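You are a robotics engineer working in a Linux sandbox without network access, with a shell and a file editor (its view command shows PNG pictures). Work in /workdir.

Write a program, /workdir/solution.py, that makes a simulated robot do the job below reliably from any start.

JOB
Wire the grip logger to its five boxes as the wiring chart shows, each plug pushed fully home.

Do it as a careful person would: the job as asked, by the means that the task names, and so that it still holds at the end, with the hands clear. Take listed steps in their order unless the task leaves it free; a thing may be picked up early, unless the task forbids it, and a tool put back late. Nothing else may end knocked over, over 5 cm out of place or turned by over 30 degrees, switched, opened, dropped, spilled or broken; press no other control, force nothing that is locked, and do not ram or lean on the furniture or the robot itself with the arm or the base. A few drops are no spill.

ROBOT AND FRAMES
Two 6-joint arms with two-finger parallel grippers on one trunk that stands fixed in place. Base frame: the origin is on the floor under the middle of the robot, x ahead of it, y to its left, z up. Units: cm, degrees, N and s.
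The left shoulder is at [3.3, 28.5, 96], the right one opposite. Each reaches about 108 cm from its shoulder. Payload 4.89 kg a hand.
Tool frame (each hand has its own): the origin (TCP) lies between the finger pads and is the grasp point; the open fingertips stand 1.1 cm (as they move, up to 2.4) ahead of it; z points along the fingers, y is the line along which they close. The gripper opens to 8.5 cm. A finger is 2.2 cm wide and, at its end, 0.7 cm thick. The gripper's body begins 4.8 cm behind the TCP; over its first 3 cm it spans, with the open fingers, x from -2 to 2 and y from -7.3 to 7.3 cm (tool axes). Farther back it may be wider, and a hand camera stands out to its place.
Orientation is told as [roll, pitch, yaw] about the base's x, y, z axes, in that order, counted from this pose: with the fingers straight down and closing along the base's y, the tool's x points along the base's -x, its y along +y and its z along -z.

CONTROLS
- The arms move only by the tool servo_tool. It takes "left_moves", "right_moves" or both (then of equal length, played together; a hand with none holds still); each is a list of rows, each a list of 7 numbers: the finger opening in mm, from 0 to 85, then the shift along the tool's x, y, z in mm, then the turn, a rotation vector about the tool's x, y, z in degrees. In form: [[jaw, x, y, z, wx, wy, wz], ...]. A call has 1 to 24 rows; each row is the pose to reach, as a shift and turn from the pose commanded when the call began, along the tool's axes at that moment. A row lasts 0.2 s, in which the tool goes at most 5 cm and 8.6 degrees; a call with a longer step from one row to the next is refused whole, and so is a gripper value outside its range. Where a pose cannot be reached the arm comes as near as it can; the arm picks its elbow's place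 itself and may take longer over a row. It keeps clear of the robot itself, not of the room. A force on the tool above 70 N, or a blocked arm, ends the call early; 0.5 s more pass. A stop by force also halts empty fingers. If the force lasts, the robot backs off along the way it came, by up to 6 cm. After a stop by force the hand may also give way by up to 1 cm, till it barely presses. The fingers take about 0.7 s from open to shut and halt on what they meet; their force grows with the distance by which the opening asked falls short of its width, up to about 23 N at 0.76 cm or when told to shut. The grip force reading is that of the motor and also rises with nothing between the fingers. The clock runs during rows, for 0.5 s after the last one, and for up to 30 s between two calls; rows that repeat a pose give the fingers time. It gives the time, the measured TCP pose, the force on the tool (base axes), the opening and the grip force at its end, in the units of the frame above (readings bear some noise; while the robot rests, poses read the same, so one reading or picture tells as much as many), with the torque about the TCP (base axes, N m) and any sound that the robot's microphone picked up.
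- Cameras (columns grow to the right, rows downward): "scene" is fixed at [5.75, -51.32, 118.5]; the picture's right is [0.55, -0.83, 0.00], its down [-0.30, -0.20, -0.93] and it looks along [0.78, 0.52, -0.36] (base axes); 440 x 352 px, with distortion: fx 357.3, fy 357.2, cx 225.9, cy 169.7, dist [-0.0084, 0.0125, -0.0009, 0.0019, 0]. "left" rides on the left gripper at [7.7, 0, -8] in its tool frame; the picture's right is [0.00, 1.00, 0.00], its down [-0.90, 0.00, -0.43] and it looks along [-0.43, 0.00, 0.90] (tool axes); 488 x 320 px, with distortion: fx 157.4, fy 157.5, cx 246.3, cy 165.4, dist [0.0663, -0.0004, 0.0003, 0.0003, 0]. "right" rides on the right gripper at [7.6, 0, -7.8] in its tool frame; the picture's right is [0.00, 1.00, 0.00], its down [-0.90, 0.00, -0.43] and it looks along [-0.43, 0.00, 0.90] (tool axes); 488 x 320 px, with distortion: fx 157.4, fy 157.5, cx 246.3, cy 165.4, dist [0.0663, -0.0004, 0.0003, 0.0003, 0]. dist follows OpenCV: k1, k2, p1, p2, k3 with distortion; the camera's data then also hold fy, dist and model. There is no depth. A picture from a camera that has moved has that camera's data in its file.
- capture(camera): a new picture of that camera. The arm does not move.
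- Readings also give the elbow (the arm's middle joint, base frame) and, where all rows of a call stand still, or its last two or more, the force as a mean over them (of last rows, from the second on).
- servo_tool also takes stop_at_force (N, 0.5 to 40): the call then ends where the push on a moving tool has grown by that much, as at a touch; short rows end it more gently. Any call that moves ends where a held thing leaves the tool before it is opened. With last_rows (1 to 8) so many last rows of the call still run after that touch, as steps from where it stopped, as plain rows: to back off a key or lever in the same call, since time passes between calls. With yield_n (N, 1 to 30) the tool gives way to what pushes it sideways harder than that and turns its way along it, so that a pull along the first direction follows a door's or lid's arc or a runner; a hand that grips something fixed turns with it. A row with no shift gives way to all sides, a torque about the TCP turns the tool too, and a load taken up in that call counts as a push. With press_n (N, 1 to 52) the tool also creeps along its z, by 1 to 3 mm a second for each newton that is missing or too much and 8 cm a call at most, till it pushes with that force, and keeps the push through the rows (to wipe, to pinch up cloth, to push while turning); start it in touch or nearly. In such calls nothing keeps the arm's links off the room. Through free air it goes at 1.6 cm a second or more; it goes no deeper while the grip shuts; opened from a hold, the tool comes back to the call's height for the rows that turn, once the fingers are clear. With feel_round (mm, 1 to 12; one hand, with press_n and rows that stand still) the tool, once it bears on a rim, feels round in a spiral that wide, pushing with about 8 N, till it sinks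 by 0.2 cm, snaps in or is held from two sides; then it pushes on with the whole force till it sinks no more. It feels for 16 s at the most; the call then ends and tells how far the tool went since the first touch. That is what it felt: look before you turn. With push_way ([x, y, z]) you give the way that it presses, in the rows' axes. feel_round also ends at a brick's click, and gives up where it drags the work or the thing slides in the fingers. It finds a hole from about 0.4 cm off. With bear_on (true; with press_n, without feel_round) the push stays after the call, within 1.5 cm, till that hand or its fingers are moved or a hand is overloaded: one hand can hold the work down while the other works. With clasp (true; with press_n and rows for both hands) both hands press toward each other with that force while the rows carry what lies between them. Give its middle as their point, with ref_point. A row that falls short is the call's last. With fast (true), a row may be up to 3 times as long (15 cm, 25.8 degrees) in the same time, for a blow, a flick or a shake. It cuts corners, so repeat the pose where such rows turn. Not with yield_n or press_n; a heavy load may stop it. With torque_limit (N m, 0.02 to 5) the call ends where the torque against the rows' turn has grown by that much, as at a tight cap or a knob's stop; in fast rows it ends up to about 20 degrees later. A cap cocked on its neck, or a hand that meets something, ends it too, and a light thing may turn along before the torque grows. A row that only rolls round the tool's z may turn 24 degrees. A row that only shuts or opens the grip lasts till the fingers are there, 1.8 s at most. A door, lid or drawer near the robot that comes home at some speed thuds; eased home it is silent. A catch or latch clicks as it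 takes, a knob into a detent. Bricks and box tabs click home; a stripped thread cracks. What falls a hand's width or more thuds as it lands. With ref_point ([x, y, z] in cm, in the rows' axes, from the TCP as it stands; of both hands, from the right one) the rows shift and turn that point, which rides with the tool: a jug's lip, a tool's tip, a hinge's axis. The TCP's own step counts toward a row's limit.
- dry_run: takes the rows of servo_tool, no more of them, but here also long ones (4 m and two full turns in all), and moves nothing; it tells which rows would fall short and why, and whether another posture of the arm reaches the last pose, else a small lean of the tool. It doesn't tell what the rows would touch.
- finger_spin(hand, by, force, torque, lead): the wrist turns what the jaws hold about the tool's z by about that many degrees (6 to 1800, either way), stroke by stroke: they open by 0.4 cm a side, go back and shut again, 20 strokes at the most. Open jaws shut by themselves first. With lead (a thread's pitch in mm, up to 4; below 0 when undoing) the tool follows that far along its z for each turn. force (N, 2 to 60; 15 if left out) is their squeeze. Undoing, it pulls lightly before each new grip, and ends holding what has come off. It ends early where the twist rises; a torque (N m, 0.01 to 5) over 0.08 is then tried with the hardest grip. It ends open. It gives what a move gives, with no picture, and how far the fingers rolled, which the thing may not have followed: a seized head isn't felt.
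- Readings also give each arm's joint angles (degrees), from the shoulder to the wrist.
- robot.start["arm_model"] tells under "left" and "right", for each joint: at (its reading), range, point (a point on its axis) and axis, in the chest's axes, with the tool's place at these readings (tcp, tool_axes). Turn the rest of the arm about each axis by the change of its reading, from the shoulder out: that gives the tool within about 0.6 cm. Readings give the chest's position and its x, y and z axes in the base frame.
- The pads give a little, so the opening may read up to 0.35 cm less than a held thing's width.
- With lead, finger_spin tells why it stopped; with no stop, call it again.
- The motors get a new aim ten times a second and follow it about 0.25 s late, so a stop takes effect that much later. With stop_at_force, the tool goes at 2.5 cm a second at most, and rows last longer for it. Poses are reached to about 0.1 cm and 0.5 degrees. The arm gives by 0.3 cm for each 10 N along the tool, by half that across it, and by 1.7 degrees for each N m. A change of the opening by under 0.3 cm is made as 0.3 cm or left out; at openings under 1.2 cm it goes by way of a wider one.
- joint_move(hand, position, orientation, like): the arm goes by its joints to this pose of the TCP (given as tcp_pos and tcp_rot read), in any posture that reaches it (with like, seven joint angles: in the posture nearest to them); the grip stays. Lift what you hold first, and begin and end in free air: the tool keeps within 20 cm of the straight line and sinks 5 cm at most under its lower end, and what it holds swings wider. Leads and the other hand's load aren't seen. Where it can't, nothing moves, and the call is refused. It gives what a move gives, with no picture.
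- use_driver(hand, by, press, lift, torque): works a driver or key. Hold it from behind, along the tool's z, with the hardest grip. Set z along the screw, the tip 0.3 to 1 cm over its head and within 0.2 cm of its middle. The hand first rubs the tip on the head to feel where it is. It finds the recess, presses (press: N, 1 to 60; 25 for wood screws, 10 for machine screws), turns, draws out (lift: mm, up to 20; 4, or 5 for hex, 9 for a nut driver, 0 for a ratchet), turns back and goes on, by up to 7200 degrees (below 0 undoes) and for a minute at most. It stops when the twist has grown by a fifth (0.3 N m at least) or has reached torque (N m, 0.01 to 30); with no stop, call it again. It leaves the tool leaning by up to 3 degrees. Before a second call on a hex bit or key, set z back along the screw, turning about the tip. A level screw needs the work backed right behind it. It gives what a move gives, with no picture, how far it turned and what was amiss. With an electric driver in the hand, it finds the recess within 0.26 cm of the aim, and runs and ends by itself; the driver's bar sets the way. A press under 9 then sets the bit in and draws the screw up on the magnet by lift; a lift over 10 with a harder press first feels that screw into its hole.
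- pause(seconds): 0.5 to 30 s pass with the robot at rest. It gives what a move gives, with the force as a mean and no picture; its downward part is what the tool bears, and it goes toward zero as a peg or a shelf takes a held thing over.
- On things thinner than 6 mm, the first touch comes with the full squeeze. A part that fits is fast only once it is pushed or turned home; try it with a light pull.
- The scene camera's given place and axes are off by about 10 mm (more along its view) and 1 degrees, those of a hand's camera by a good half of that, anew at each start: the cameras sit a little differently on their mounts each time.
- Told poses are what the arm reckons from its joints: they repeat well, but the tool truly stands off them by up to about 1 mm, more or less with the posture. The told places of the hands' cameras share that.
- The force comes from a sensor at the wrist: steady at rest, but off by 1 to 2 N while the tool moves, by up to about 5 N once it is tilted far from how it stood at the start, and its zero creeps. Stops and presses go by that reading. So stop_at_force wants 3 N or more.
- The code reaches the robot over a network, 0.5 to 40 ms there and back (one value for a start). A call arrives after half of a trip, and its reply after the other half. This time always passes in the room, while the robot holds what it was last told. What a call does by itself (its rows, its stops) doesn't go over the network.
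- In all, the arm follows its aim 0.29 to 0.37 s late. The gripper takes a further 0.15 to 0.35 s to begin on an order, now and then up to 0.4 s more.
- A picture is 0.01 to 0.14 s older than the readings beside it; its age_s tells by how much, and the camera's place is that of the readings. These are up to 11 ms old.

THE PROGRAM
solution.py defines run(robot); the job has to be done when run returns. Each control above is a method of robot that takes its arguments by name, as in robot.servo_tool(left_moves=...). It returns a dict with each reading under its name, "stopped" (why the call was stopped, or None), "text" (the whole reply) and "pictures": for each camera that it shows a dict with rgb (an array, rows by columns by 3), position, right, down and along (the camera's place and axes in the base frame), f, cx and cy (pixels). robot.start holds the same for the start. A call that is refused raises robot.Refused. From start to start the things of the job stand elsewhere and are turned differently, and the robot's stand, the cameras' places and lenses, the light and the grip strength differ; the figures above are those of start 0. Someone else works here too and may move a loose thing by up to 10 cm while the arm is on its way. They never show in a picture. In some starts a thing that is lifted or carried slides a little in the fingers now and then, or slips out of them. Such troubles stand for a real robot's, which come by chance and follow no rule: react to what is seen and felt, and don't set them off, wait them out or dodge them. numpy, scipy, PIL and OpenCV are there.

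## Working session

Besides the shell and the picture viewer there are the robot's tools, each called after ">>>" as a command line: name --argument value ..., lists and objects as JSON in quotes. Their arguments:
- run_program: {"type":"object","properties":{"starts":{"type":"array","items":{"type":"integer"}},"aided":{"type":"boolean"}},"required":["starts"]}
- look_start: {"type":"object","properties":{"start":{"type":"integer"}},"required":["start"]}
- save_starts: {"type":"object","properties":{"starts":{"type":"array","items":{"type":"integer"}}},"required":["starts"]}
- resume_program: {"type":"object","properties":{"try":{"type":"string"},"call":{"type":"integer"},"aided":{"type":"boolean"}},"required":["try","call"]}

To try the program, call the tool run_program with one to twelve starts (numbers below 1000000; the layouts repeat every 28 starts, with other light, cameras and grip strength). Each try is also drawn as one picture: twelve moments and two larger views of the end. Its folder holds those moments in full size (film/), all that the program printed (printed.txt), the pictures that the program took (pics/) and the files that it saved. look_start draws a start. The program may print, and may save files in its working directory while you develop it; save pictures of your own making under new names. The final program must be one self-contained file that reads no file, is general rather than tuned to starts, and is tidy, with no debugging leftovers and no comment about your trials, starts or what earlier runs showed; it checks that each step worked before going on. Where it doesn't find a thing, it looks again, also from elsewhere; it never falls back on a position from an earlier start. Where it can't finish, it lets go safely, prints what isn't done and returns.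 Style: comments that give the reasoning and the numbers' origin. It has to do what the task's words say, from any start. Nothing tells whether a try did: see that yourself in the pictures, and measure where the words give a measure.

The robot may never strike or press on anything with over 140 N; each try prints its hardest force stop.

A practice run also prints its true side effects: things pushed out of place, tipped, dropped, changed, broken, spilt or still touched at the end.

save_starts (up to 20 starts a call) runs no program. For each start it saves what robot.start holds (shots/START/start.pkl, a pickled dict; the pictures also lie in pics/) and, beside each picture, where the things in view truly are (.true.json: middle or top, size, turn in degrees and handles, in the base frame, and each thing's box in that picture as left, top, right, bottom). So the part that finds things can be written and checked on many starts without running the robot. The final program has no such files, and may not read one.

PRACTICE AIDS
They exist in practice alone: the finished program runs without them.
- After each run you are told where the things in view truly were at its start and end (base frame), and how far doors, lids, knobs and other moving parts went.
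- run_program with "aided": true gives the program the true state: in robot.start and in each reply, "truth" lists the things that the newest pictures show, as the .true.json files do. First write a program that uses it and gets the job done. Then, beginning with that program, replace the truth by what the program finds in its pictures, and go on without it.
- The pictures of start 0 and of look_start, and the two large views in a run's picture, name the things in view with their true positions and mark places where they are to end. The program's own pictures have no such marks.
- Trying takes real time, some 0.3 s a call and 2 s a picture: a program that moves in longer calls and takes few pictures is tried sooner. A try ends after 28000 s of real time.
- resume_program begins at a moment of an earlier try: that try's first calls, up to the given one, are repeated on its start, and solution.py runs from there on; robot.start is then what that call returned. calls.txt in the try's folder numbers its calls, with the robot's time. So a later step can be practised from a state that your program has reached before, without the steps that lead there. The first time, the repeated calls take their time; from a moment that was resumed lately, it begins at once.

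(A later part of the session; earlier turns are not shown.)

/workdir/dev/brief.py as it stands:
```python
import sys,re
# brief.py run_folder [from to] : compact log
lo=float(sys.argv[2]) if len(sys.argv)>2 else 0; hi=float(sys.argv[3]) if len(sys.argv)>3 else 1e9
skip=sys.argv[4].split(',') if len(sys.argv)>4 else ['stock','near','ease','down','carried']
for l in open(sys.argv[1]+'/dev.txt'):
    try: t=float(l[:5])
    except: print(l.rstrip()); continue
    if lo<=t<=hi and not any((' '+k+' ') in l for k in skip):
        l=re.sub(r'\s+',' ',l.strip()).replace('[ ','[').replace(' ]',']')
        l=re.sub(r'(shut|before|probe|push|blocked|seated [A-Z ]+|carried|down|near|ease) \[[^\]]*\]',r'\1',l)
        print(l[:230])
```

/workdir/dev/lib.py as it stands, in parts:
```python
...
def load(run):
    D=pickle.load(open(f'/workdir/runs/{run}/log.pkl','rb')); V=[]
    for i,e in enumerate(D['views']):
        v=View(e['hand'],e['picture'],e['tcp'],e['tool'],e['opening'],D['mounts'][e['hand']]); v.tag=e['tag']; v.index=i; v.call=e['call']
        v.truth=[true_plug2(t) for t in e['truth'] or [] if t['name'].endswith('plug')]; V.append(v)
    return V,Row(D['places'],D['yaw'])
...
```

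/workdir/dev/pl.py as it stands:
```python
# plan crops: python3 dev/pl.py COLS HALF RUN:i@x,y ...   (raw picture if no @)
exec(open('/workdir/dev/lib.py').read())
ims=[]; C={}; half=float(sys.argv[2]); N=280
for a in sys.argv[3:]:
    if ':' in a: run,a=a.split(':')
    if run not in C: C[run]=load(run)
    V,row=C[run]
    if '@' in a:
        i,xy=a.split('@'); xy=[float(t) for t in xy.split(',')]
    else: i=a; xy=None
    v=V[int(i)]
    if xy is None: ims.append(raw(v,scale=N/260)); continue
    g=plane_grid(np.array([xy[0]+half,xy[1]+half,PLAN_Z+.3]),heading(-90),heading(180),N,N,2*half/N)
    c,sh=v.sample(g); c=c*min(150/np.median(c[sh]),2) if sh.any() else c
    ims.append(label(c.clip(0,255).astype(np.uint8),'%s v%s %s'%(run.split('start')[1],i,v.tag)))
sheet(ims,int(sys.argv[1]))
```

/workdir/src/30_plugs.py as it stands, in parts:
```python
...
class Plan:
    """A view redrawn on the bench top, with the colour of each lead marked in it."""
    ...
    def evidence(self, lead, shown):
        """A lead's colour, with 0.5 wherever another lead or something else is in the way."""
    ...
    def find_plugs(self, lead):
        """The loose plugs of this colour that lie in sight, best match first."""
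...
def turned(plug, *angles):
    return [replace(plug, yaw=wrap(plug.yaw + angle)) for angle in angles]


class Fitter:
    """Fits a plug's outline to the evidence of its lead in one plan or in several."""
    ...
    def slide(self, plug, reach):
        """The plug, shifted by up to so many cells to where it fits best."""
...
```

```bash
cd /workdir; python3 dev/story.py 012_start3 012_start5 012_start6 012_start8 012_start9 012_start19 012_start20| grep -v "^  gaps" | sed -E 's/ P[-0-9.]+\/2[0-9] -[3-9]N P[-0-9.]+\/2[0-9] P(-?0\.[0-2][0-9]?)\/2[0-9] OK/ ok/' | cut -c1-260
```

```text
== 012_start3
44 c23 g(71,-20) 151 NETWORK: v16 R -30 a-0.6 B w1.47(-0.4 y-180 p1) lay(67,-20,40)
75 c40 g(67,-19) -169 NETWORK: v22 R -165 a-0.6 D w1.51(0.9) b(1.0) ok
130 c71 g(72,-9) 108 NET: v28 R 107 a-0.6 D w1.51(0.8) b(0.8) P1.17/24 -0N STOP: it sank and bears aga FEEL v32 P0.24/25 -2N P0.25/25 P-0.28/25 OK
186 c106 y(83,-4) -164 RIGHT F: v35 R 14 a2.9 B {4^ 4^ 4^ 27^ 74 4} w0.63(3.1 y180 p0) lay(75,-12,40)
217 c123 y(79,-6) 14 CH B: <n3 m0.57 p0 l0.0 t0 dz0.1 y173> v41 R 17 a-0.4 D {26^ 28^ 43^ 35^ 42 54} w1.51(-0.8 y179 p0) b(-0.9 y-180 p0) P-0.43/24 4N FEEL v45 P-0.47/22 4N P-0.48/25 FELL LOST
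288 c163 y(83,3) -176 RIGHT F: <n2 m0.73 p2 l0.0 t0 dz-0.2 y7> v48 R 5 t4 a-0.4 B {2^ 2 2 20^ 36 4} w1.47(-0.4 y-180 p-4) lay(67,-3,5) STOP: the force on the tool
319 c178 y(69,-2) -20 RIGHT F: <n3 m0.65 p0 l0.3 t-9 dz0.1 y-178> v53 R -16 a-0.4 D {7^ 9^ 12^ 23^ 30 8} w1.51(-1.1 y179 p-9) b(-1.1 y-180 p-5) P-0.56/19 3N STOP: it sank and bears aga FEEL v57 P-0.82/4 2N P-0.63/2 FELL LOST
381 c212 y(83,-15) -162 RIGHT F: <n3 m0.81 p-2 l0.0 t0 dz-0.1 y2> <n3 m0.80 p4 l0.0 t0 dz-0.1 y0> <n3 m0.80 p0 l0.1 t0 dz0.0 y2> <n3 m0.80 p0 l0.1 t0 dz0.0 y0> UNSURE
442 c240 y(79,6) 137 CH B: v73 L 139 a-0.4 D {2^ 1 2 19^ 43 3} w1.47(0.5) b(0.4) ok
498 c274 y(83,-15) -162 RIGHT F: <n3 m0.80 p-2 l0.0 t0 dz-0.1 y2> <n3 m0.78 p4 l0.0 t0 dz-0.1 y0> <n3 m0.80 p-2 l0.0 t0 dz-0.1 y2> <n3 m0.78 p4 l0.0 t0 dz-0.1 y0> UNSURE
564 c302 y(83,-15) -162 RIGHT F: <n3 m0.77 p2 l0.0 t0 dz-0.1 y2> <n3 m0.80 p-2 l0.0 t0 dz-0.1 y2> <n3 m0.79 p2 l0.0 t0 dz-0.1 y2> UNSURE
626 c330 y(83,-15) 0 DRAW: v103 L -30 a-3.0 B w0.44 lay(68,9,-30) STOP: the force on the tool SNAGGED v106
655 c345 y(83,-15) -162 RIGHT F: <n3 m0.80 p-2 l0.0 t0 dz-0.1 y2> <n3 m0.80 p0 l0.1 t0 dz0.0 y0> v112 R -164 t0 a-0.4 D w1.51(0.5) b(0.5 y-0 p3) ok
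725 c389 w(66,-26) -158 VIDEO: v118 R 21 a-0.6 B w1.68(-0.4 y-180 p0) lay(67,-14,-40)
756 c406 w(67,-14) 144 VIDEO: v124 R 141 a-0.6 D w1.68(0.9) b(0.9 y1 p4) ok
812 c437 w(69,-31) -121 CAMERA: v130 R -122 a-0.6 D w1.68(0.8) b(0.9) ok
863 c467 b(74,11) 160 SUPPLY: v136 L 159 a-0.6 D w1.28(0.9) b(0.9) ok
919 c497 b(75,7) 144 POWER: <n3 m0.71 p-24 l0.0 t-30 dz-0.2 y8> v142 L -44 t30 a-0.6 B w1.41(0.7 y175 p-29)
943 c511 b(75,7) 142 POWER: <n3 m0.72 p-24 l0.0 t-29 dz-0.2 y6> v147 L -46 t30 a1.3 B {12 7 4 10 4} w1.36(2.4 y173 p-29) lay(71,6,40)
974 c528 b(72,7) -167 POWER: <n3 m0.71 p-20 l0.0 t-19 dz-0.2 y14> v153 L -168 t-14 a-0.6 D w1.41(0.1 y-4 p-12)
1001 c542 b(72,7) -169 POWER: <n3 m0.73 p-20 l0.0 t-19 dz-0.2 y12> v158 L -172 t-14 a-0.6 D {12 7 4 10 6} w1.45(0.1 y-5 p-15)
1029 c557 b(72,7) -173 POWER: <n3 m0.71 p-20 l0.0 t-19 dz-0.2 y10> v163 L -176 t-14 a1.3 {24 13 5 16 6} w1.36(-1.9 y-3 p-19) lay(68,7,-140)
1063 c575 b(70,8) -169 POWER: <n3 m0.84 p0 l0.0 t-1 dz-0.2 y2> v169 L -168 a-0.6 D w1.36(0.8 y14 p1) b(0.8 y20 p1) ok
1115 c605 r(75,33) 178 CH A: v175 L -3 a-0.4 B w1.47(-0.3 y-180 p0) lay(75,27,40)
1145 c622 r(75,27) -139 CH A: v181 L -141 a-0.4 D w1.47(0.6) b(0.7) ok
1204 c656 r(73,36) 115 LEFT F: v187 L 114 a-0.4 D w1.47(0.5) b(0.6) P-0.13/24 -2N P-0.13/24 P-0.13/24 OK
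== 012_start5
43 c23 g(85,-27) -149 NETWORK: v16 R 30 t24 a1.3 B w1.53(2.3 y-179 p-1) lay(72,-34,30) STOP: the held thing left t LOST
74 c38 g(78,-17) -162 NET: <n3 m0.82 p2 l0.0 t0 dz0.1 y0> v21 R 17 t4 a-0.6 B {1^ 3^ 4^ 3^ 6} w1.53(-0.4 y-179 p0) lay(77,-14,-40)
105 c55 g(77,-14) 142 NET: v27 R 141 a-0.6 D w1.53(1.0) b(1.0) ok
157 c86 g(78,-30) -146 NETWORK: v33 R -145 a-0.6 D w1.48(1.0) b(0.9 y0 p-4) P1.1/22 0N STOP: it sank and bears aga FEEL v37 ok
215 c121 y(76,-9) 165 RIGHT F: v40 R -14 a-0.4 B w1.53(-0.2 y179 p0) lay(77,-15,40) STOP: the force on the tool
248 c138 y(77,-16) -155 RIGHT F: <n3 m0.80 p-12 l0.0 t-14 dz-0.1 y6> v46 R -148 t-6 a-0.4 D w1.48(0.2 y-0 p-12) b(0.6) ok
301 c172 y(77,1) 108 CH B: v52 L 111 a-0.4 D w1.53(0.6) b(0.5) ok
353 c205 w(79,-41) -137 VIDEO: <n3 m0.95 p-4 l0.0 t-2 dz-0.2 y0> v58 R 44 t10 a-0.6 B {1^ 2^ 2 13^ 20} w1.76(-0.5 y-178 p-2) lay(77,-29,-40)
388 c222 w(76,-29) 155 VIDEO: v64 R 145 a-0.6 D {2^ 3^ 4^ 4^ 7} w1.72(0.9) b(0.9 y0 p3) ok
447 c253 w(78,-36) -131 CAMERA: v70 R -132 a-0.6 D w1.72(0.9) b(0.9) ok
499 c283 b(75,18) -173 SUPPLY: v76 L 8 a-0.6 B w1.27(-0.6 y180 p0) lay(72,21,-40)
535 c300 b(72,21) 167 SUPPLY: v82 L 166 a-0.6 D w1.27(1.0) b(1.0 y0 p10) P0.67/22 -4N P0.62/23 BLOCKED v86 lay(70,21,140) STOP: the force on the tool
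596 c330 b(72,4) -157 POWER: v90 L -158 a-0.6 D w1.32(0.9) b(0.8) ok
649 c360 b(69,21) 99 SUPPLY: v96 L 98 a-0.6 D w1.27(0.6) b(0.7) ok
699 c389 r(80,24) -155 CH A: v102 L -154 a2.9 {24^ 29^ 11^ 39^ 54 3} w0.64(-2.6) lay(72,11,-154)
738 c406 r(74,14) -137 CH A: v108 L -138 a-0.4 D {1^ 2^ 3^ 5^ 14 3} w1.48(0.8) b(0.7) ok
792 c440 r(74,31) 126 LEFT F: v114 L 127 a-0.4 D w1.48(0.6) b(0.6) P-0.04/14 -1N STOP: it sank and bears aga FEEL v118 ok
869 c488 y(86,-21) 0 AGAIN RIGHT F: w1.53(0.9) P0.16/23 -5N P0.14/27 P0.15/23
== 012_start6
44 c23 g(80,-28) -171 NETWORK: v16 R -170 a-0.6 D w1.52(1.0) b(0.9) ok
94 c54 g(77,-18) 151 NET: v22 R 150 a-0.6 D w1.52(0.9) b(0.9) ok
144 c85 y(68,-0) -180 RIGHT F: v28 L -183 a-0.4 w1.52(0.9) lay(75,-12,-140)
185 c103 y(75,-12) -126 RIGHT F: v34 R -129 a-0.4 D w1.48(0.8) b(0.7) ok
239 c137 y(68,9) 124 CH B: v40 L 125 a-0.4 D w1.52(0.7) b(0.7) ok
297 c171 w(82,-33) 171 VIDEO: v46 R 170 t0 a-0.6 D w1.67(0.8) b(0.7) ok
357 c202 w(76,-32) -130 CAMERA: v52 R -130 a0.5 {12^ 1 2 25^ 24} w1.73(-0.2) lay(74,-35,-130)
387 c219 w(75,-31) -144 CAMERA: v58 R -143 a-0.6 D {2^ 2^ 2 11^ 28} w1.67(1.0) STOP: the held thing left t LOST
415 c234 w(74,-31) -144 CAMERA: v63 R -145 a-0.6 D {14^ 8^ 4 14^ 22} w0.0(1.5 y8 p0)
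440 c248 w(75,-31) -139 CAMERA: v68 R -138 a1.3 {26^ 14^ 5 31^ 23} w1.73(-0.9) lay(74,-35,-138)
474 c265 w(75,-32) -146 CAMERA: v74 R -145 a-0.6 D {26^ 14^ 5 23^ 26} w1.73(1.1) b(1.1) ok
526 c296 b(74,3) 119 SUPPLY: v80 L 120 a-0.6 D w1.31(0.9) b(1.0) ok
585 c326 b(66,-1) 167 POWER: <n3 m0.75 p0 l0.0 t-3 dz-0.0 y-1> v86 L -194 a-0.6 D w1.31(1.1 y-1 p-3) b(0.9 y-1 p-3) ok
639 c357 r(76,30) -157 CH A: v92 L -159 a-0.4 D w1.48(0.9) b(0.9 y-1 p3) ok
704 c393 r(70,29) 106 LEFT F: v98 L 107 a-0.4 D w1.48(0.6) b(0.6) ok
== 012_start8
40 c23 g(75,-27) -146 NETWORK: v16 R -148 a-0.6 D {1^ 1 2 5^ 14} w1.51(1.1) b(1.0) P0.0/23 -2N P0.0/23 P0.0/26 OK
91 c54 g(68,-18) 155 NET: v22 R 156 a-0.6 D w1.48(1.0) b(0.9) P0.03/22 -2N P0.02/23 P0.03/23 OK
143 c85 y(81,-11) -178 RIGHT F: v28 R 5 a2.9 B {31^ 21^ 6^ 34^ 58 4} w0.61(3.0 y180 p0) lay(72,-16,40)
173 c102 y(75,-12) -175 RIGHT F: v34 R 4 a-0.4 B w1.51(-0.2 y-180 p0) lay(75,-15,40)
204 c119 y(76,-13) -178 RIGHT F: v40 R -1 a-0.4 B w1.48(-0.3 y180 p0) lay(75,-16,40)
236 c136 y(76,-13) -180 RIGHT F: v46 R -1 a-0.4 B w1.51(-0.3 y-180 p0) lay(75,-16,40)
266 c153 y(76,-13) -180 RIGHT F: v52 R -1 a-0.4 B w1.48(-0.2 y-180 p0) lay(75,-16,40)
300 c170 y(76,-14) -178 RIGHT F: v58 R 1 a-0.4 B w1.48(-0.1 y180 p0) lay(75,-17,40)
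330 c187 y(76,-14) -180 RIGHT F: v64 R 1 a-0.4 B w1.51(-0.2 y-180 p0) lay(75,-17,40)
362 c204 y(76,-14) -180 RIGHT F: v70 R -1 a-0.4 B w1.51(-0.3 y180 p0) lay(75,-17,40)
393 c221 y(76,-14) -180 RIGHT F: v76 R 1 a-0.4 B w1.51(-0.2 y-179 p0) lay(75,-17,40)
424 c238 y(75,-17) -155 RIGHT F: v82 R -156 a-0.4 D w1.48(0.6) b(0.7) ok
479 c272 y(76,-6) 119 CH B: v88 R 118 a-0.4 D w1.51(0.7) b(0.6) ok
532 c305 w(70,-37) -177 VIDEO: v94 R 3 a-0.6 B w1.71(-0.4 y-179 p0) lay(67,-31,-40)
567 c322 w(67,-31) 153 VIDEO: v100 R 152 a-0.6 D w1.68(0.9) b(0.8) ok
627 c352 w(69,-42) -115 CAMERA: v106 R -114 a-0.6 D w1.71(0.9) b(0.9) ok
706 c392 Traceback (most recent call last):
678 c381 b(76,18) -149 POWER: <n3 m0.66 p0 l0.1 t5 dz-0.2 y4> v112 L -147 a-0.6 D {2^ 12^ 9^ 9^ 20} w1.33(1.0 y0 p5)
== 012_start9
44 c23 g(74,-23) -167 NETWORK: v16 R -168 a-0.6 D w1.52(0.9) b(1.0) ok
96 c54 g(70,-12) 135 NET: v22 R 134 a-0.6 D w1.52(0.9) b(0.9 y-0 p9) ok
149 c88 y(79,-4) 173 RIGHT F: v28 R -6 a-0.4 B {1^ 2^ 3^ 4^ 18 3} w1.52(-0.3 y180 p0) lay(75,-10,40)
182 c105 y(74,-10) -142 RIGHT F: v34 R -143 a-0.4 D w1.49(0.7) b(0.7) ok
234 c139 y(79,6) 126 CH B: v40 L 125 t0 a-0.4 D w1.52(0.3) b(0.3) ok
285 c173 w(77,-27) -149 VIDEO: v46 R 30 a-0.6 B w1.72(-0.4 y-180 p0) lay(70,-28,-40)
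318 c190 w(70,-28) 175 VIDEO: v52 R 174 a-0.6 D w1.68(0.8) b(0.8) ok
381 c223 w(73,-24) -139 CAMERA: <n3 m0.85 p-4 l0.0 t-1 dz-0.1 y-2> v58 R -141 t2 a-0.6 D {2^ 1^ 2 18^ 37} w1.75(0.8) b(1.0 y0 p3) P0.78/22 -0N FEEL v62 P-0.26/24 -3N P-0.26/23 P-0.36/25 OK
449 c259 b(77,24) 162 SUPPLY: v65 L 163 a-0.6 D w1.29(0.8) b(0.8) ok
500 c289 b(73,13) -140 POWER: v71 L -141 a-0.6 D w1.29(0.8) b(0.8) P-0.08/24 -2N P-0.05/23 P-0.13/22 OK
550 c319 r(77,30) -177 CH A: v77 L -172 a-0.4 D {2^ 3^ 3^ 4^ 27 3} w1.49(0.6) b(0.6) ok
615 c353 r(72,30) -95 LEFT F: v83 L 84 a-0.4 B w1.52(-0.3 y-180 p0) lay(75,36,-40)
649 c370 r(75,30) 151 LEFT F: v89 L 152 a-0.4 D {1^ 1^ 2 12^ 34 3} w1.52(0.6) b(0.7) ok
== 012_start19
45 c23 g(83,-28) -162 NETWORK: v16 R 15 a-0.6 B w1.52(-0.5 y-180 p0) lay(77,-46,15)
83 c40 g(79,-24) 155 NET: v22 R 156 a-0.6 D w1.52(0.9) b(0.9) ok
135 c71 g(78,-42) -151 NETWORK: v28 R -152 a-0.6 D {1^ 2^ 3^ 5^ 18} w1.52(1.0) b(1.0) ok
186 c102 y(70,-9) 153 RIGHT F: v34 R -28 a-0.4 B w1.48(-0.2 y180 p0) lay(72,-15,40)
220 c119 y(72,-15) -159 RIGHT F: v40 R -159 a-0.4 D w1.52(0.7) b(0.8) ok
274 c152 y(75,1) 146 CH B: v46 L 147 a-0.4 D w1.52(0.8) b(0.7) ok
332 c187 w(66,-31) -175 VIDEO: v52 R 4 a-0.6 B w1.72(-0.5 y-180 p0) lay(67,-25,-40)
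361 c204 w(67,-25) 149 VIDEO: v58 R 148 a-0.6 D w1.72(1.0) b(0.9) ok
417 c234 w(65,-42) 39 CAMERA: v67 R -140 a-0.6 D w1.68(0.8) b(0.9) ok
488 c272 b(68,18) -155 SUPPLY: v73 L 26 a-0.6 B w1.28(-0.4 y180 p0) lay(70,24,-40)
522 c289 b(70,24) 162 SUPPLY: v79 L 163 a-0.6 D w1.32(0.9) b(0.9) ok
575 c319 b(73,8) -142 POWER: v85 L -141 a-0.6 D w1.32(0.8) b(0.9) P0.0/23 -2N P-0.01/24 P-0.02/23 OK
627 c349 r(83,23) 171 CH A: v91 L -10 a-0.4 B {6 7 8 9 27 27} w1.48(-0.3 y-180 p0) lay(72,11,40)
665 c366 r(71,15) 173 CH A: <n3 m0.80 p-2 l0.0 t-3 dz-0.1 y-2> v97 L -185 t4 a-0.4 D {3^ 4^ 4^ 4^ 12 7} w1.52(0.6 y0 p-3) b(0.7) P0.03/24 -2N P0.01/23 P-0.03/23 OK
723 c401 r(78,19) 147 LEFT F: <n3 m0.72 p-10 l0.0 t-10 dz0.0 y1> v103 L 147 t-4 a-0.4 D {8^ 6^ 14^ 24^ 48 7} downF6.5 w1.52(0.4) b(0.9 y1 p10) P3.03/22 -0N STOP: it sank and bears aga FEEL v107 P2.28/22 -5N P2.27/23 BLOCKED v108 lay(75,25,147) STOP: the force 
790 c435 r(77,21) 111 LEFT F: v112 L 112 a2.9 {23^ 23^ 16^ 22^ 38 3} w0.64(-2.5) lay(76,30,112)
821 c452 r(78,20) 104 LEFT F: v118 L 105 a-0.4 D {6^ 2^ 13^ 11^ 43 7} w1.52(2.9 y10 p-4) STOP: the force on the tool LOST
849 c467 r(81,21) 65 LEFT F: <n3 m0.71 p0 l0.0 t0 dz-0.2 y2> v123 L 64 t12 a-0.4 D {1^ 2^ 2 16^ 43 5} w1.48(1.1 y-0 p4) b(1.7) P0.63/15 -7N P0.34/24 P0.32/25 OK
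909 c510 g(87,-41) 0 AGAIN NETWORK: w1.52(1.3) P0.39/22 -2N P0.36/23 P0.43/23 P0.4/25
== 012_start20
43 c23 g(82,-17) -151 NETWORK: v16 R 28 t12 a-0.6 B w1.48(-0.2 y-180 p0) lay(77,-20,40)
73 c40 g(77,-20) -151 NETWORK: v22 R -154 a-0.6 D w1.51(0.9) b(0.9) ok
126 c71 g(74,-14) 151 NET: v28 R 150 a-0.6 D w1.51(1.0) b(0.9) ok
181 c102 y(71,0) -173 RIGHT F: v34 L -174 t18 a-0.4 D w1.51(1.1) b(1.0) ok
239 c137 y(68,11) 130 CH B: v40 L 130 a-0.4 D w1.48(0.6) b(0.6) ok
295 c171 w(74,-23) 176 VIDEO: v46 R 172 a-0.6 D {2^ 3^ 5^ 5^ 7} w1.67(0.9) b(0.8) ok
359 c203 w(78,-26) -119 CAMERA: v52 R -118 a-0.6 D {44^ 47^ 48^ 38 40} downF6.4 w1.73(0.8) b(0.8) thud P0.11/1 0N BLOCKED v56 LOST
399 c226 w(81,-20) -68 CAMERA: <n2 m0.93 p-6 l0.0 t-6 dz-0.0 y0> v59 R -64 t18 a-0.6 D w1.73(1.5 y-0 p-5) b(1.8) ok
443 c253 b(76,30) 178 SUPPLY: v64 L 174 a-0.6 D w1.28(0.8) b(0.8) ok
495 c283 b(74,18) -126 POWER: v70 L -127 a-0.6 D w1.28(0.8) b(0.7) ok
546 c314 r(68,34) 169 CH A: v76 L -12 a-0.4 B w1.48(-0.4 y-180 p0) lay(75,22,40) STOP: the force on the tool
583 c331 r(74,22) -119 CH A: v82 L -118 a-0.4 D w1.51(0.7) b(0.6) ok
640 c365 r(70,40) 106 LEFT F: v88 L 107 a-0.4 D w1.51(0.7) b(0.6) ok
705 c406 y(86,8) 0 AGAIN CH B: w1.51(0.9) P0.2/24 -4N P0.2/24 P0.18/26
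730 c422 g(86,-31) 0 AGAIN NETWORK: w1.48(1.2) P0.33/24 -4N P0.36/23 P0.21/25
```

```bash
cd /workdir; cat > dev/st.sh <<'E'
python3 /workdir/dev/story.py "$@" | grep -v "^  gaps" | sed -E 's/ P[-0-9.]+\/2[0-9] -[2-9]N P[-0-9.]+\/2[0-9] P(-?0\.[0-2][0-9]?)\/2[0-9] OK/ ok/; s/STOP: it sank and bears aga //g; s/STOP: the force on the tool/Fstop/g; s/STOP: the held thing left t/left/g' | cut -c1-230
E
sh dev/st.sh 012_start15 | cut -c1-170 | head -42; tail -32 runs/012_start8/dev.txt | head -8 | cut -c1-260; tail -3 runs/012_start8/calls.txt | cut -c1-400; grep -A3 "^  8[34]" runs/012_start19/dev.txt | cut -c1-330 | tail -7
```

```text
== 012_start15
41 c23 g(66,-22) 173 NETWORK: v16 R -8 a-0.6 B w1.51(-0.4 y-180 p0) lay(67,-28,40)
71 c40 g(67,-28) -149 NETWORK: v22 R -148 a-0.6 D w1.48(1.1) b(1.1 y0 p3) ok
123 c71 g(67,-11) 144 NET: v28 R 143 a-0.6 D w1.51(0.9) b(0.9) ok
176 c102 y(74,-5) 158 RIGHT F: v34 R -21 a-0.4 B w1.51(-0.3 y-180 p0) lay(75,-11,40)
207 c119 y(75,-11) -157 RIGHT F: v40 R -159 a-0.4 D w1.51(0.8) b(0.7) ok
258 c152 y(77,5) 104 CH B: v46 L 105 a-0.4 D w1.48(0.5) b(0.6) ok
311 c185 w(82,-33) -131 VIDEO: NOGRASP
311 c185 w(82,-33) 0 DRAW: v50 R -30 a-3.0 B {4^ 16^ 18^ 14^ 45} w0.29 lay(68,-41,-30)
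338 c199 w(74,-37) -97 VIDEO: <n3 m0.91 p-4 l0.0 t-6 dz-0.1 y1> v56 R 84 t10 a-0.6 B {1^ 1 2 7^ 26} w1.69(-0.2 y-180 p-5) lay(67,-29,-40)
374 c216 w(68,-31) -173 VIDEO: v62 R 4 a-0.6 B w1.69(-0.4 y-180 p0) lay(67,-28,-40)
403 c233 w(68,-31) -175 VIDEO: v68 R 4 a-0.6 B w1.69(-0.4 y-180 p0) lay(67,-28,-40)
435 c250 w(68,-31) -175 VIDEO: v74 R 4 a-0.6 B w1.69(-0.4 y-180 p0) lay(67,-28,-40)
466 c267 w(68,-30) -175 VIDEO: v80 R 4 a-0.6 B w1.69(-0.4 y-180 p0) lay(67,-28,-40)
496 c284 w(68,-30) -176 VIDEO: v86 R 3 a-0.6 B w1.73(-0.5 y179 p0) lay(67,-27,-40)
528 c301 w(68,-30) -175 VIDEO: v92 R 4 a-0.6 B w1.69(-0.4 y179 p0) lay(67,-27,-40)
559 c318 w(68,-30) -178 VIDEO: v98 R 1 a-0.6 B w1.69(-0.4 y-180 p0) lay(67,-27,-40) Fstop
591 c335 w(68,-30) -175 VIDEO: v104 R 4 a-0.6 B w1.73(-0.5 y180 p0) lay(67,-27,-40)
623 c352 w(68,-30) -175 VIDEO: v110 R 4 a-0.6 B w1.73(-0.4 y-180 p0) lay(67,-27,-40)
652 c369 w(68,-30) -175 VIDEO: v116 R 4 a-0.6 B w1.69(-0.4 y-180 p0) lay(67,-27,-40)
684 c386 b(69,28) -180 SUPPLY: v125 L 173 a-0.6 D w1.33(1.0) b(1.0) ok
746 c424 b(68,17) -178 POWER: v131 L -177 a-0.6 D w1.33(0.9) b(0.9) ok
798 c456 r(72,35) 146 CH A: v137 L -33 a-0.4 B w1.48(-0.5 y-180 p0) lay(70,32,40)
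828 c473 r(69,32) -180 CH A: v143 L -1 a-0.4 B w1.48(-0.4 y180 p0) lay(67,29,40) Fstop
855 c490 r(67,29) -169 CH A: v149 L -170 a-0.4 D w1.48(0.6) b(0.7) ok
916 c523 r(72,32) 101 LEFT F: v155 L 100 a-0.4 D w1.48(0.6) b(0.6) ok
982 c566 w(68,-30) -177 VIDEO: v166 R 3 a-0.6 B w1.69(-0.3 y180 p0) lay(67,-27,-40)
1010 c583 w(68,-30) -175 VIDEO: v172 R 4 a-0.6 B w1.69(-0.5 y-180 p0) lay(67,-27,-40)
1040 c600 w(68,-30) -175 VIDEO: v178 R 4 a-0.6 B w1.73(-0.3 y-180 p0) lay(67,-27,-40)
1071 c617 w(68,-30) -175 VIDEO: v184 R 4 a-0.6 B w1.69(-0.4 y-180 p0) lay(67,-27,-40)
1104 c634 w(68,-30) -175 VIDEO: v190 R 3 a-0.6 B w1.69(-0.4 y-180 p0) lay(67,-27,-40)
1132 c651 w(68,-30) -175 VIDEO: v196 R 4 a-0.6 B w1.73(-0.4 y179 p1) lay(67,-27,-40)
1162 c668 w(68,-30) -175 VIDEO: v202 R 4 a-0.6 B w1.73(-0.4 y179 p0) lay(67,-27,-40)
1192 c685 w(68,-30) -178 VIDEO: v208 R 3 a-0.6 B w1.73(-0.4 y179 p0) lay(67,-27,-40) Fstop
1221 c702 w(68,-30) -177 VIDEO: v214 R 3 a-0.6 B w1.73(-0.5 y-179 p0) lay(67,-27,-40)
1249 c719 w(68,-30) -175 VIDEO: v220 R 4 a-0.6 B w1.73(-0.5 y-180 p1) lay(67,-27,-40)
1277 c736 w(68,-30) -175 VIDEO: v226 R 4 a-0.6 B w1.73(-0.3 y-180 p0) lay(67,-27,-40)
1305 c753 w(68,-30) -175 VIDEO: v232 R 3 a-0.6 B w1.69(-0.4 y180 p0) lay(67,-27,-40)
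1348 c780 w(68,-30) -177 VIDEO: v243 R 3 a-0.6 B w1.69(-0.4 y-180 p0) lay(67,-27,-40)
1377 c797 w(68,-30) -175 VIDEO: v249 R 3 a-0.6 B w1.73(-0.3 y-179 p0) lay(67,-27,-40)
1406 c814 w(68,-30) -175 VIDEO: v255 R 3 a-0.6 B w1.69(-0.4 y-180 p0) lay(67,-27,-40)
1434 c831 w(68,-30) -175 VIDEO: v261 R 3 a-0.6 B w1.69(-0.4 y-180 p0) lay(67,-27,-40)
  File "solution.py", line 1475, in wire
    if not self.attempt(plug, socket, partner):
           ~~~~~~~~~~~~^^^^^^^^^^^^^^^^^^^^^^^
  File "solution.py", line 1379, in attempt
    return self.handle(planner, grasp)
           ~~~~~~~~~~~^^^^^^^^^^^^^^^^
  File "solution.py", line 1396, in handle
    if direct and hold.insert(socket):
390 698.1 s servo_tool
391 698.2 s capture
392 706.5 s servo_tool
  845 c463     carried [79.99 18.2  83.21] F [ 0.3 -0.3  0. ] w 0.28 stopped in row 18 (left hand): the force on the to 
  848 c465 LOST
  849 c467   stock v121 r(81,21,65)0.57
  849 c467 TASK red [80.52 21.19 74.75] 65 LEFT FINGER
  856 c473   stock v123 r(80,21,65)0.69
  856 c473   measure v122 n3 m0.71/0.69 p0 l0.00 | true p0 d [-0.13 -0.05 -0.25] y2
  856 c473 pick L yaw64 t12 a-0.4 D | -0.4:1^ 0.5:2^ 1.5:2 -1.8:16^ -3.0:43 2.9:5
```

```bash
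cd /workdir; export OMP_NUM_THREADS=1 OPENBLAS_NUM_THREADS=1; python3 dev/pl.py 5 9 012_start3:34@82,-5 40@79,-6 52@69,-2 61@82,-14 141@75,7 012_start8:27@80,-11 33@75,-12 45@76,-13 75@76,-14 81@75,-17
```

```text
(no output)
```

View /workdir/view/a.png

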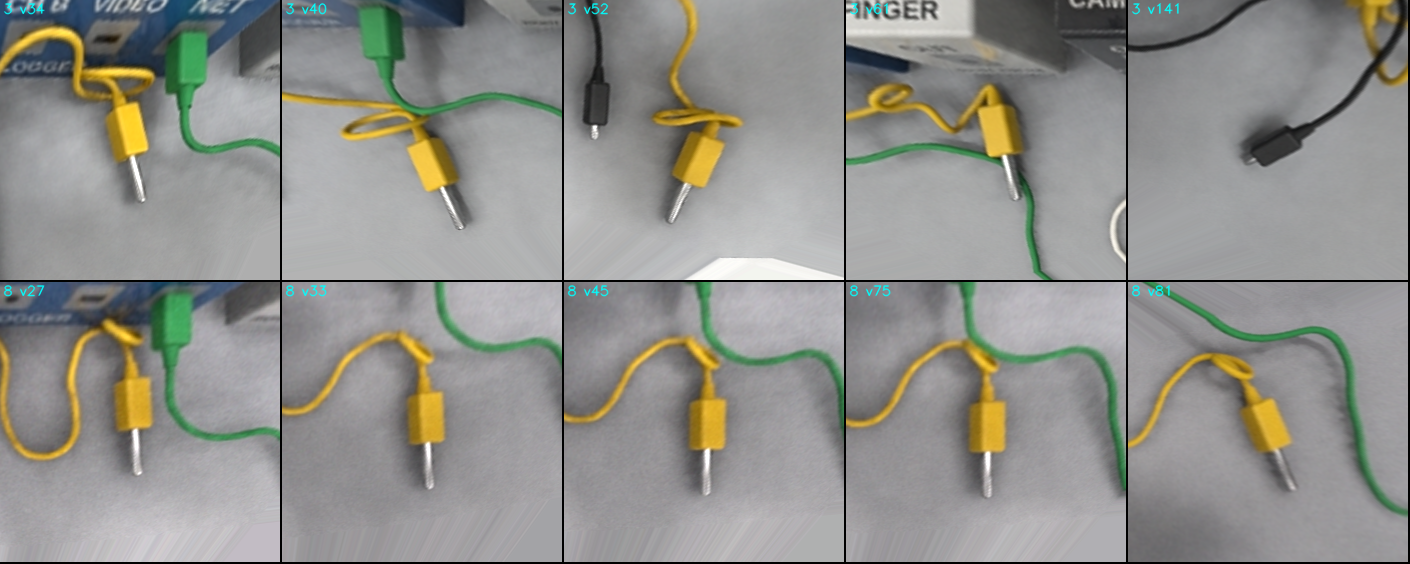

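```bash
cd /workdir; export OMP_NUM_THREADS=1 OPENBLAS_NUM_THREADS=1; python3 dev/brief.py runs/012_start19 723 848 stock,measure | cut -c1-250 | grep -v "push\|pull\|laid"; cat > dev/t8.py <<'E'
exec(open('/workdir/dev/lib.py').read())
V,row=load('012_start3'); ims=[]
for i in (37,39,40,41,51,52,53):
    v=V[i]
    for s in row.sockets: s.filled=any(q.lead==s.lead and np.linalg.norm(q.centre-s.place)<2.6 and q.centre[2]>77 for q in v.truth)
    P=Plan(v,row); q=min([q for q in v.truth if q.lead=='yellow'],key=lambda q:q.centre[1]); F=Fitter({P:P.evidence('yellow',P.unseated)})
    print(i,q.centre,q.yaw,[(round(p.match,2),p.centre-q.centre) for p in [F.slide(r,9) for r in turned(q,0,180)]],[(p.centre,round(p.yaw),round(p.match,2)) for p in P.find_plugs('yellow')][:2])
E
python3 dev/t8.py; python3 dev/pl.py 5 9 012_start19:102@78,19 111@77,21 117@78,20 119 120 012_start20:51@78,-26 54 55 56 012_start6:57@75,-31
```

```text
723 c401 TASK red [78.07 19.1 74.75] 147 LEFT FINGER
733 c407 pick L yaw147 t-4 a-0.4 D | -0.4:8^ 0.5:6^ 1.5:14^ -1.8:24^ -3.0:48 2.9:7
740 c409 down F [1.7 1.3 6.5] w 2.68
741 c411 shut F [-1.3 0.8 6.2] w 1.52 v105 TRUE red [77.75 19.01 74.8] off [0.42 0.02 -2.62] dyaw 0 pitch 0
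750 c413 carried F [-0.1 -0.1 0.5] w 1.52
752 c415 before F [-0.3 0.1 0.8] w 1.52 v106 TRUE red [81.41 17.48 77.34] off [0.89 0.06 -2.47] dyaw 1 pitch 10
756 c420 STOP stopped in row 2 (left hand): it sank and bears again, or is held from two sides; the commanded pose is now the measured one
767 c421 FEEL [81.99 17.41 79.23] F [-1.5 0.2 0.8] w 1.48 stopped in row 2 (left hand): it sank and bears ag v107 TRUE red [82.62 17.48 76.71] off [0.63 0.07 -2.52] dyaw 0 pitch 12
772 c426 BLOCKED [82.09 17.41 79.16] F [-23. 1.4 4.9] w 1.48 v108 TRUE red [82.72 17.48 76.7] off [0.63 0.07 -2.46] dyaw 0 pitch 13
773 c427 lay [74.97 24.56 77.] 147 0.0
780 c429 carried F [0.6 -1.3 -0.4] w 1.52
780 c430 STOP stopped in row 10 (left hand): the force on the tool changed by as much as was asked; the commanded pose now lies on the row's line, as far along as the tool got
790 c435 TASK red [77.04 21.24 74.75] 111 LEFT FINGER
799 c441 pick L yaw112 t6 a2.9 | -0.4:23^ 0.5:23^ 1.5:16^ -1.8:22^ -3.0:38 2.9:3
806 c443 down F [-0.1 -0.3 0.1] w 2.6
808 c445 shut F [-0.2 -0.6 0.3] w 0.64 v114 TRUE red [76.84 21.47 74.8] off [-2.5 -0.02 -1.81] dyaw -0 pitch 0
808 c445 lay [75.95 29.77 76.61] 112 -0.0
812 c446 carried F [0.2 -1. -0.1] w 0.64
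821 c452 TASK red [78.25 20.19 74.75] 104 LEFT FINGER
830 c458 pick L yaw105 t6 a-0.4 D | -0.4:6^ 0.5:2^ 1.5:13^ -1.8:11^ -3.0:43 2.9:7
837 c460 down F [0.6 -1.2 2.8] w 2.64
839 c462 shut F [1.2 -1.4 3.1] w 1.52 v120 TRUE red [77.18 22.29 75.36] off [2.85 0.3 -1.74] dyaw 10 pitch -4
839 c463 STOP stopped in row 18 (left hand): the force on the tool passed its limit at 70 N (the readings are from after the stop); the commanded pose is now the measured one
845 c463 carried F [0.3 -0.3 0.] w 0.28 stopped in row 18 (left hand): the force on the to
848 c465 LOST
37 [82.47 -4.08 74.8 ] -166.0 [(-0.0, array([0.05, 0.78, 0.  ])), (-0.0, array([0.05, 0.77, 0.  ]))] []
39 [77.42 -6.93 74.7 ] -156.0 [(0.88, array([0.18, 0.22, 0.  ])), (0.59, array([0.45, 0.35, 0.  ]))] [(array([77.59, -6.72, 74.75]), -155, 0.88), (array([79.32, -6.11, 74.75]), 14, 0.69)]
40 [77.42 -6.93 74.7 ] -156.0 [(0.9, array([0.03, 0.26, 0.  ])), (0.54, array([0.14, 0.3 , 0.  ]))] [(array([77.46, -6.74, 74.75]), -155, 0.9), (array([81.39,  7.  , 74.75]), -11, 0.47)]
41 [77.42 -6.93 74.7 ] -156.0 [(0.94, array([-0.  ,  0.25,  0.  ])), (0.62, array([0.32, 0.39, 0.  ]))] [(array([77.4 , -6.69, 74.75]), -157, 0.95), (array([79.18, -6.04, 74.75]), 18, 0.69)]
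51 [67.75 -1.57 74.94] 162.0 [(0.89, array([-0.04,  0.2 ,  0.  ])), (0.62, array([0.36, 0.06, 0.  ]))] [(array([67.69, -1.43, 74.75]), 162, 0.91), (array([79.36,  8.63, 74.75]), 130, 0.76)]
52 [67.75 -1.57 74.94] 162.0 [(0.86, array([0.05, 0.2 , 0.  ])), (0.46, array([0.17, 0.16, 0.  ]))] [(array([67.75, -1.49, 74.75]), 153, 0.9), (array([79.57,  8.5 , 74.75]), 128, 0.8)]
53 [67.75 -1.57 74.94] 162.0 [(0.92, array([0.05, 0.19, 0.  ])), (0.62, array([0.45, 0.04, 0.  ]))] [(array([67.77, -1.4 , 74.75]), 162, 0.95), (array([79.43,  8.62, 74.75]), 128, 0.77)]
```

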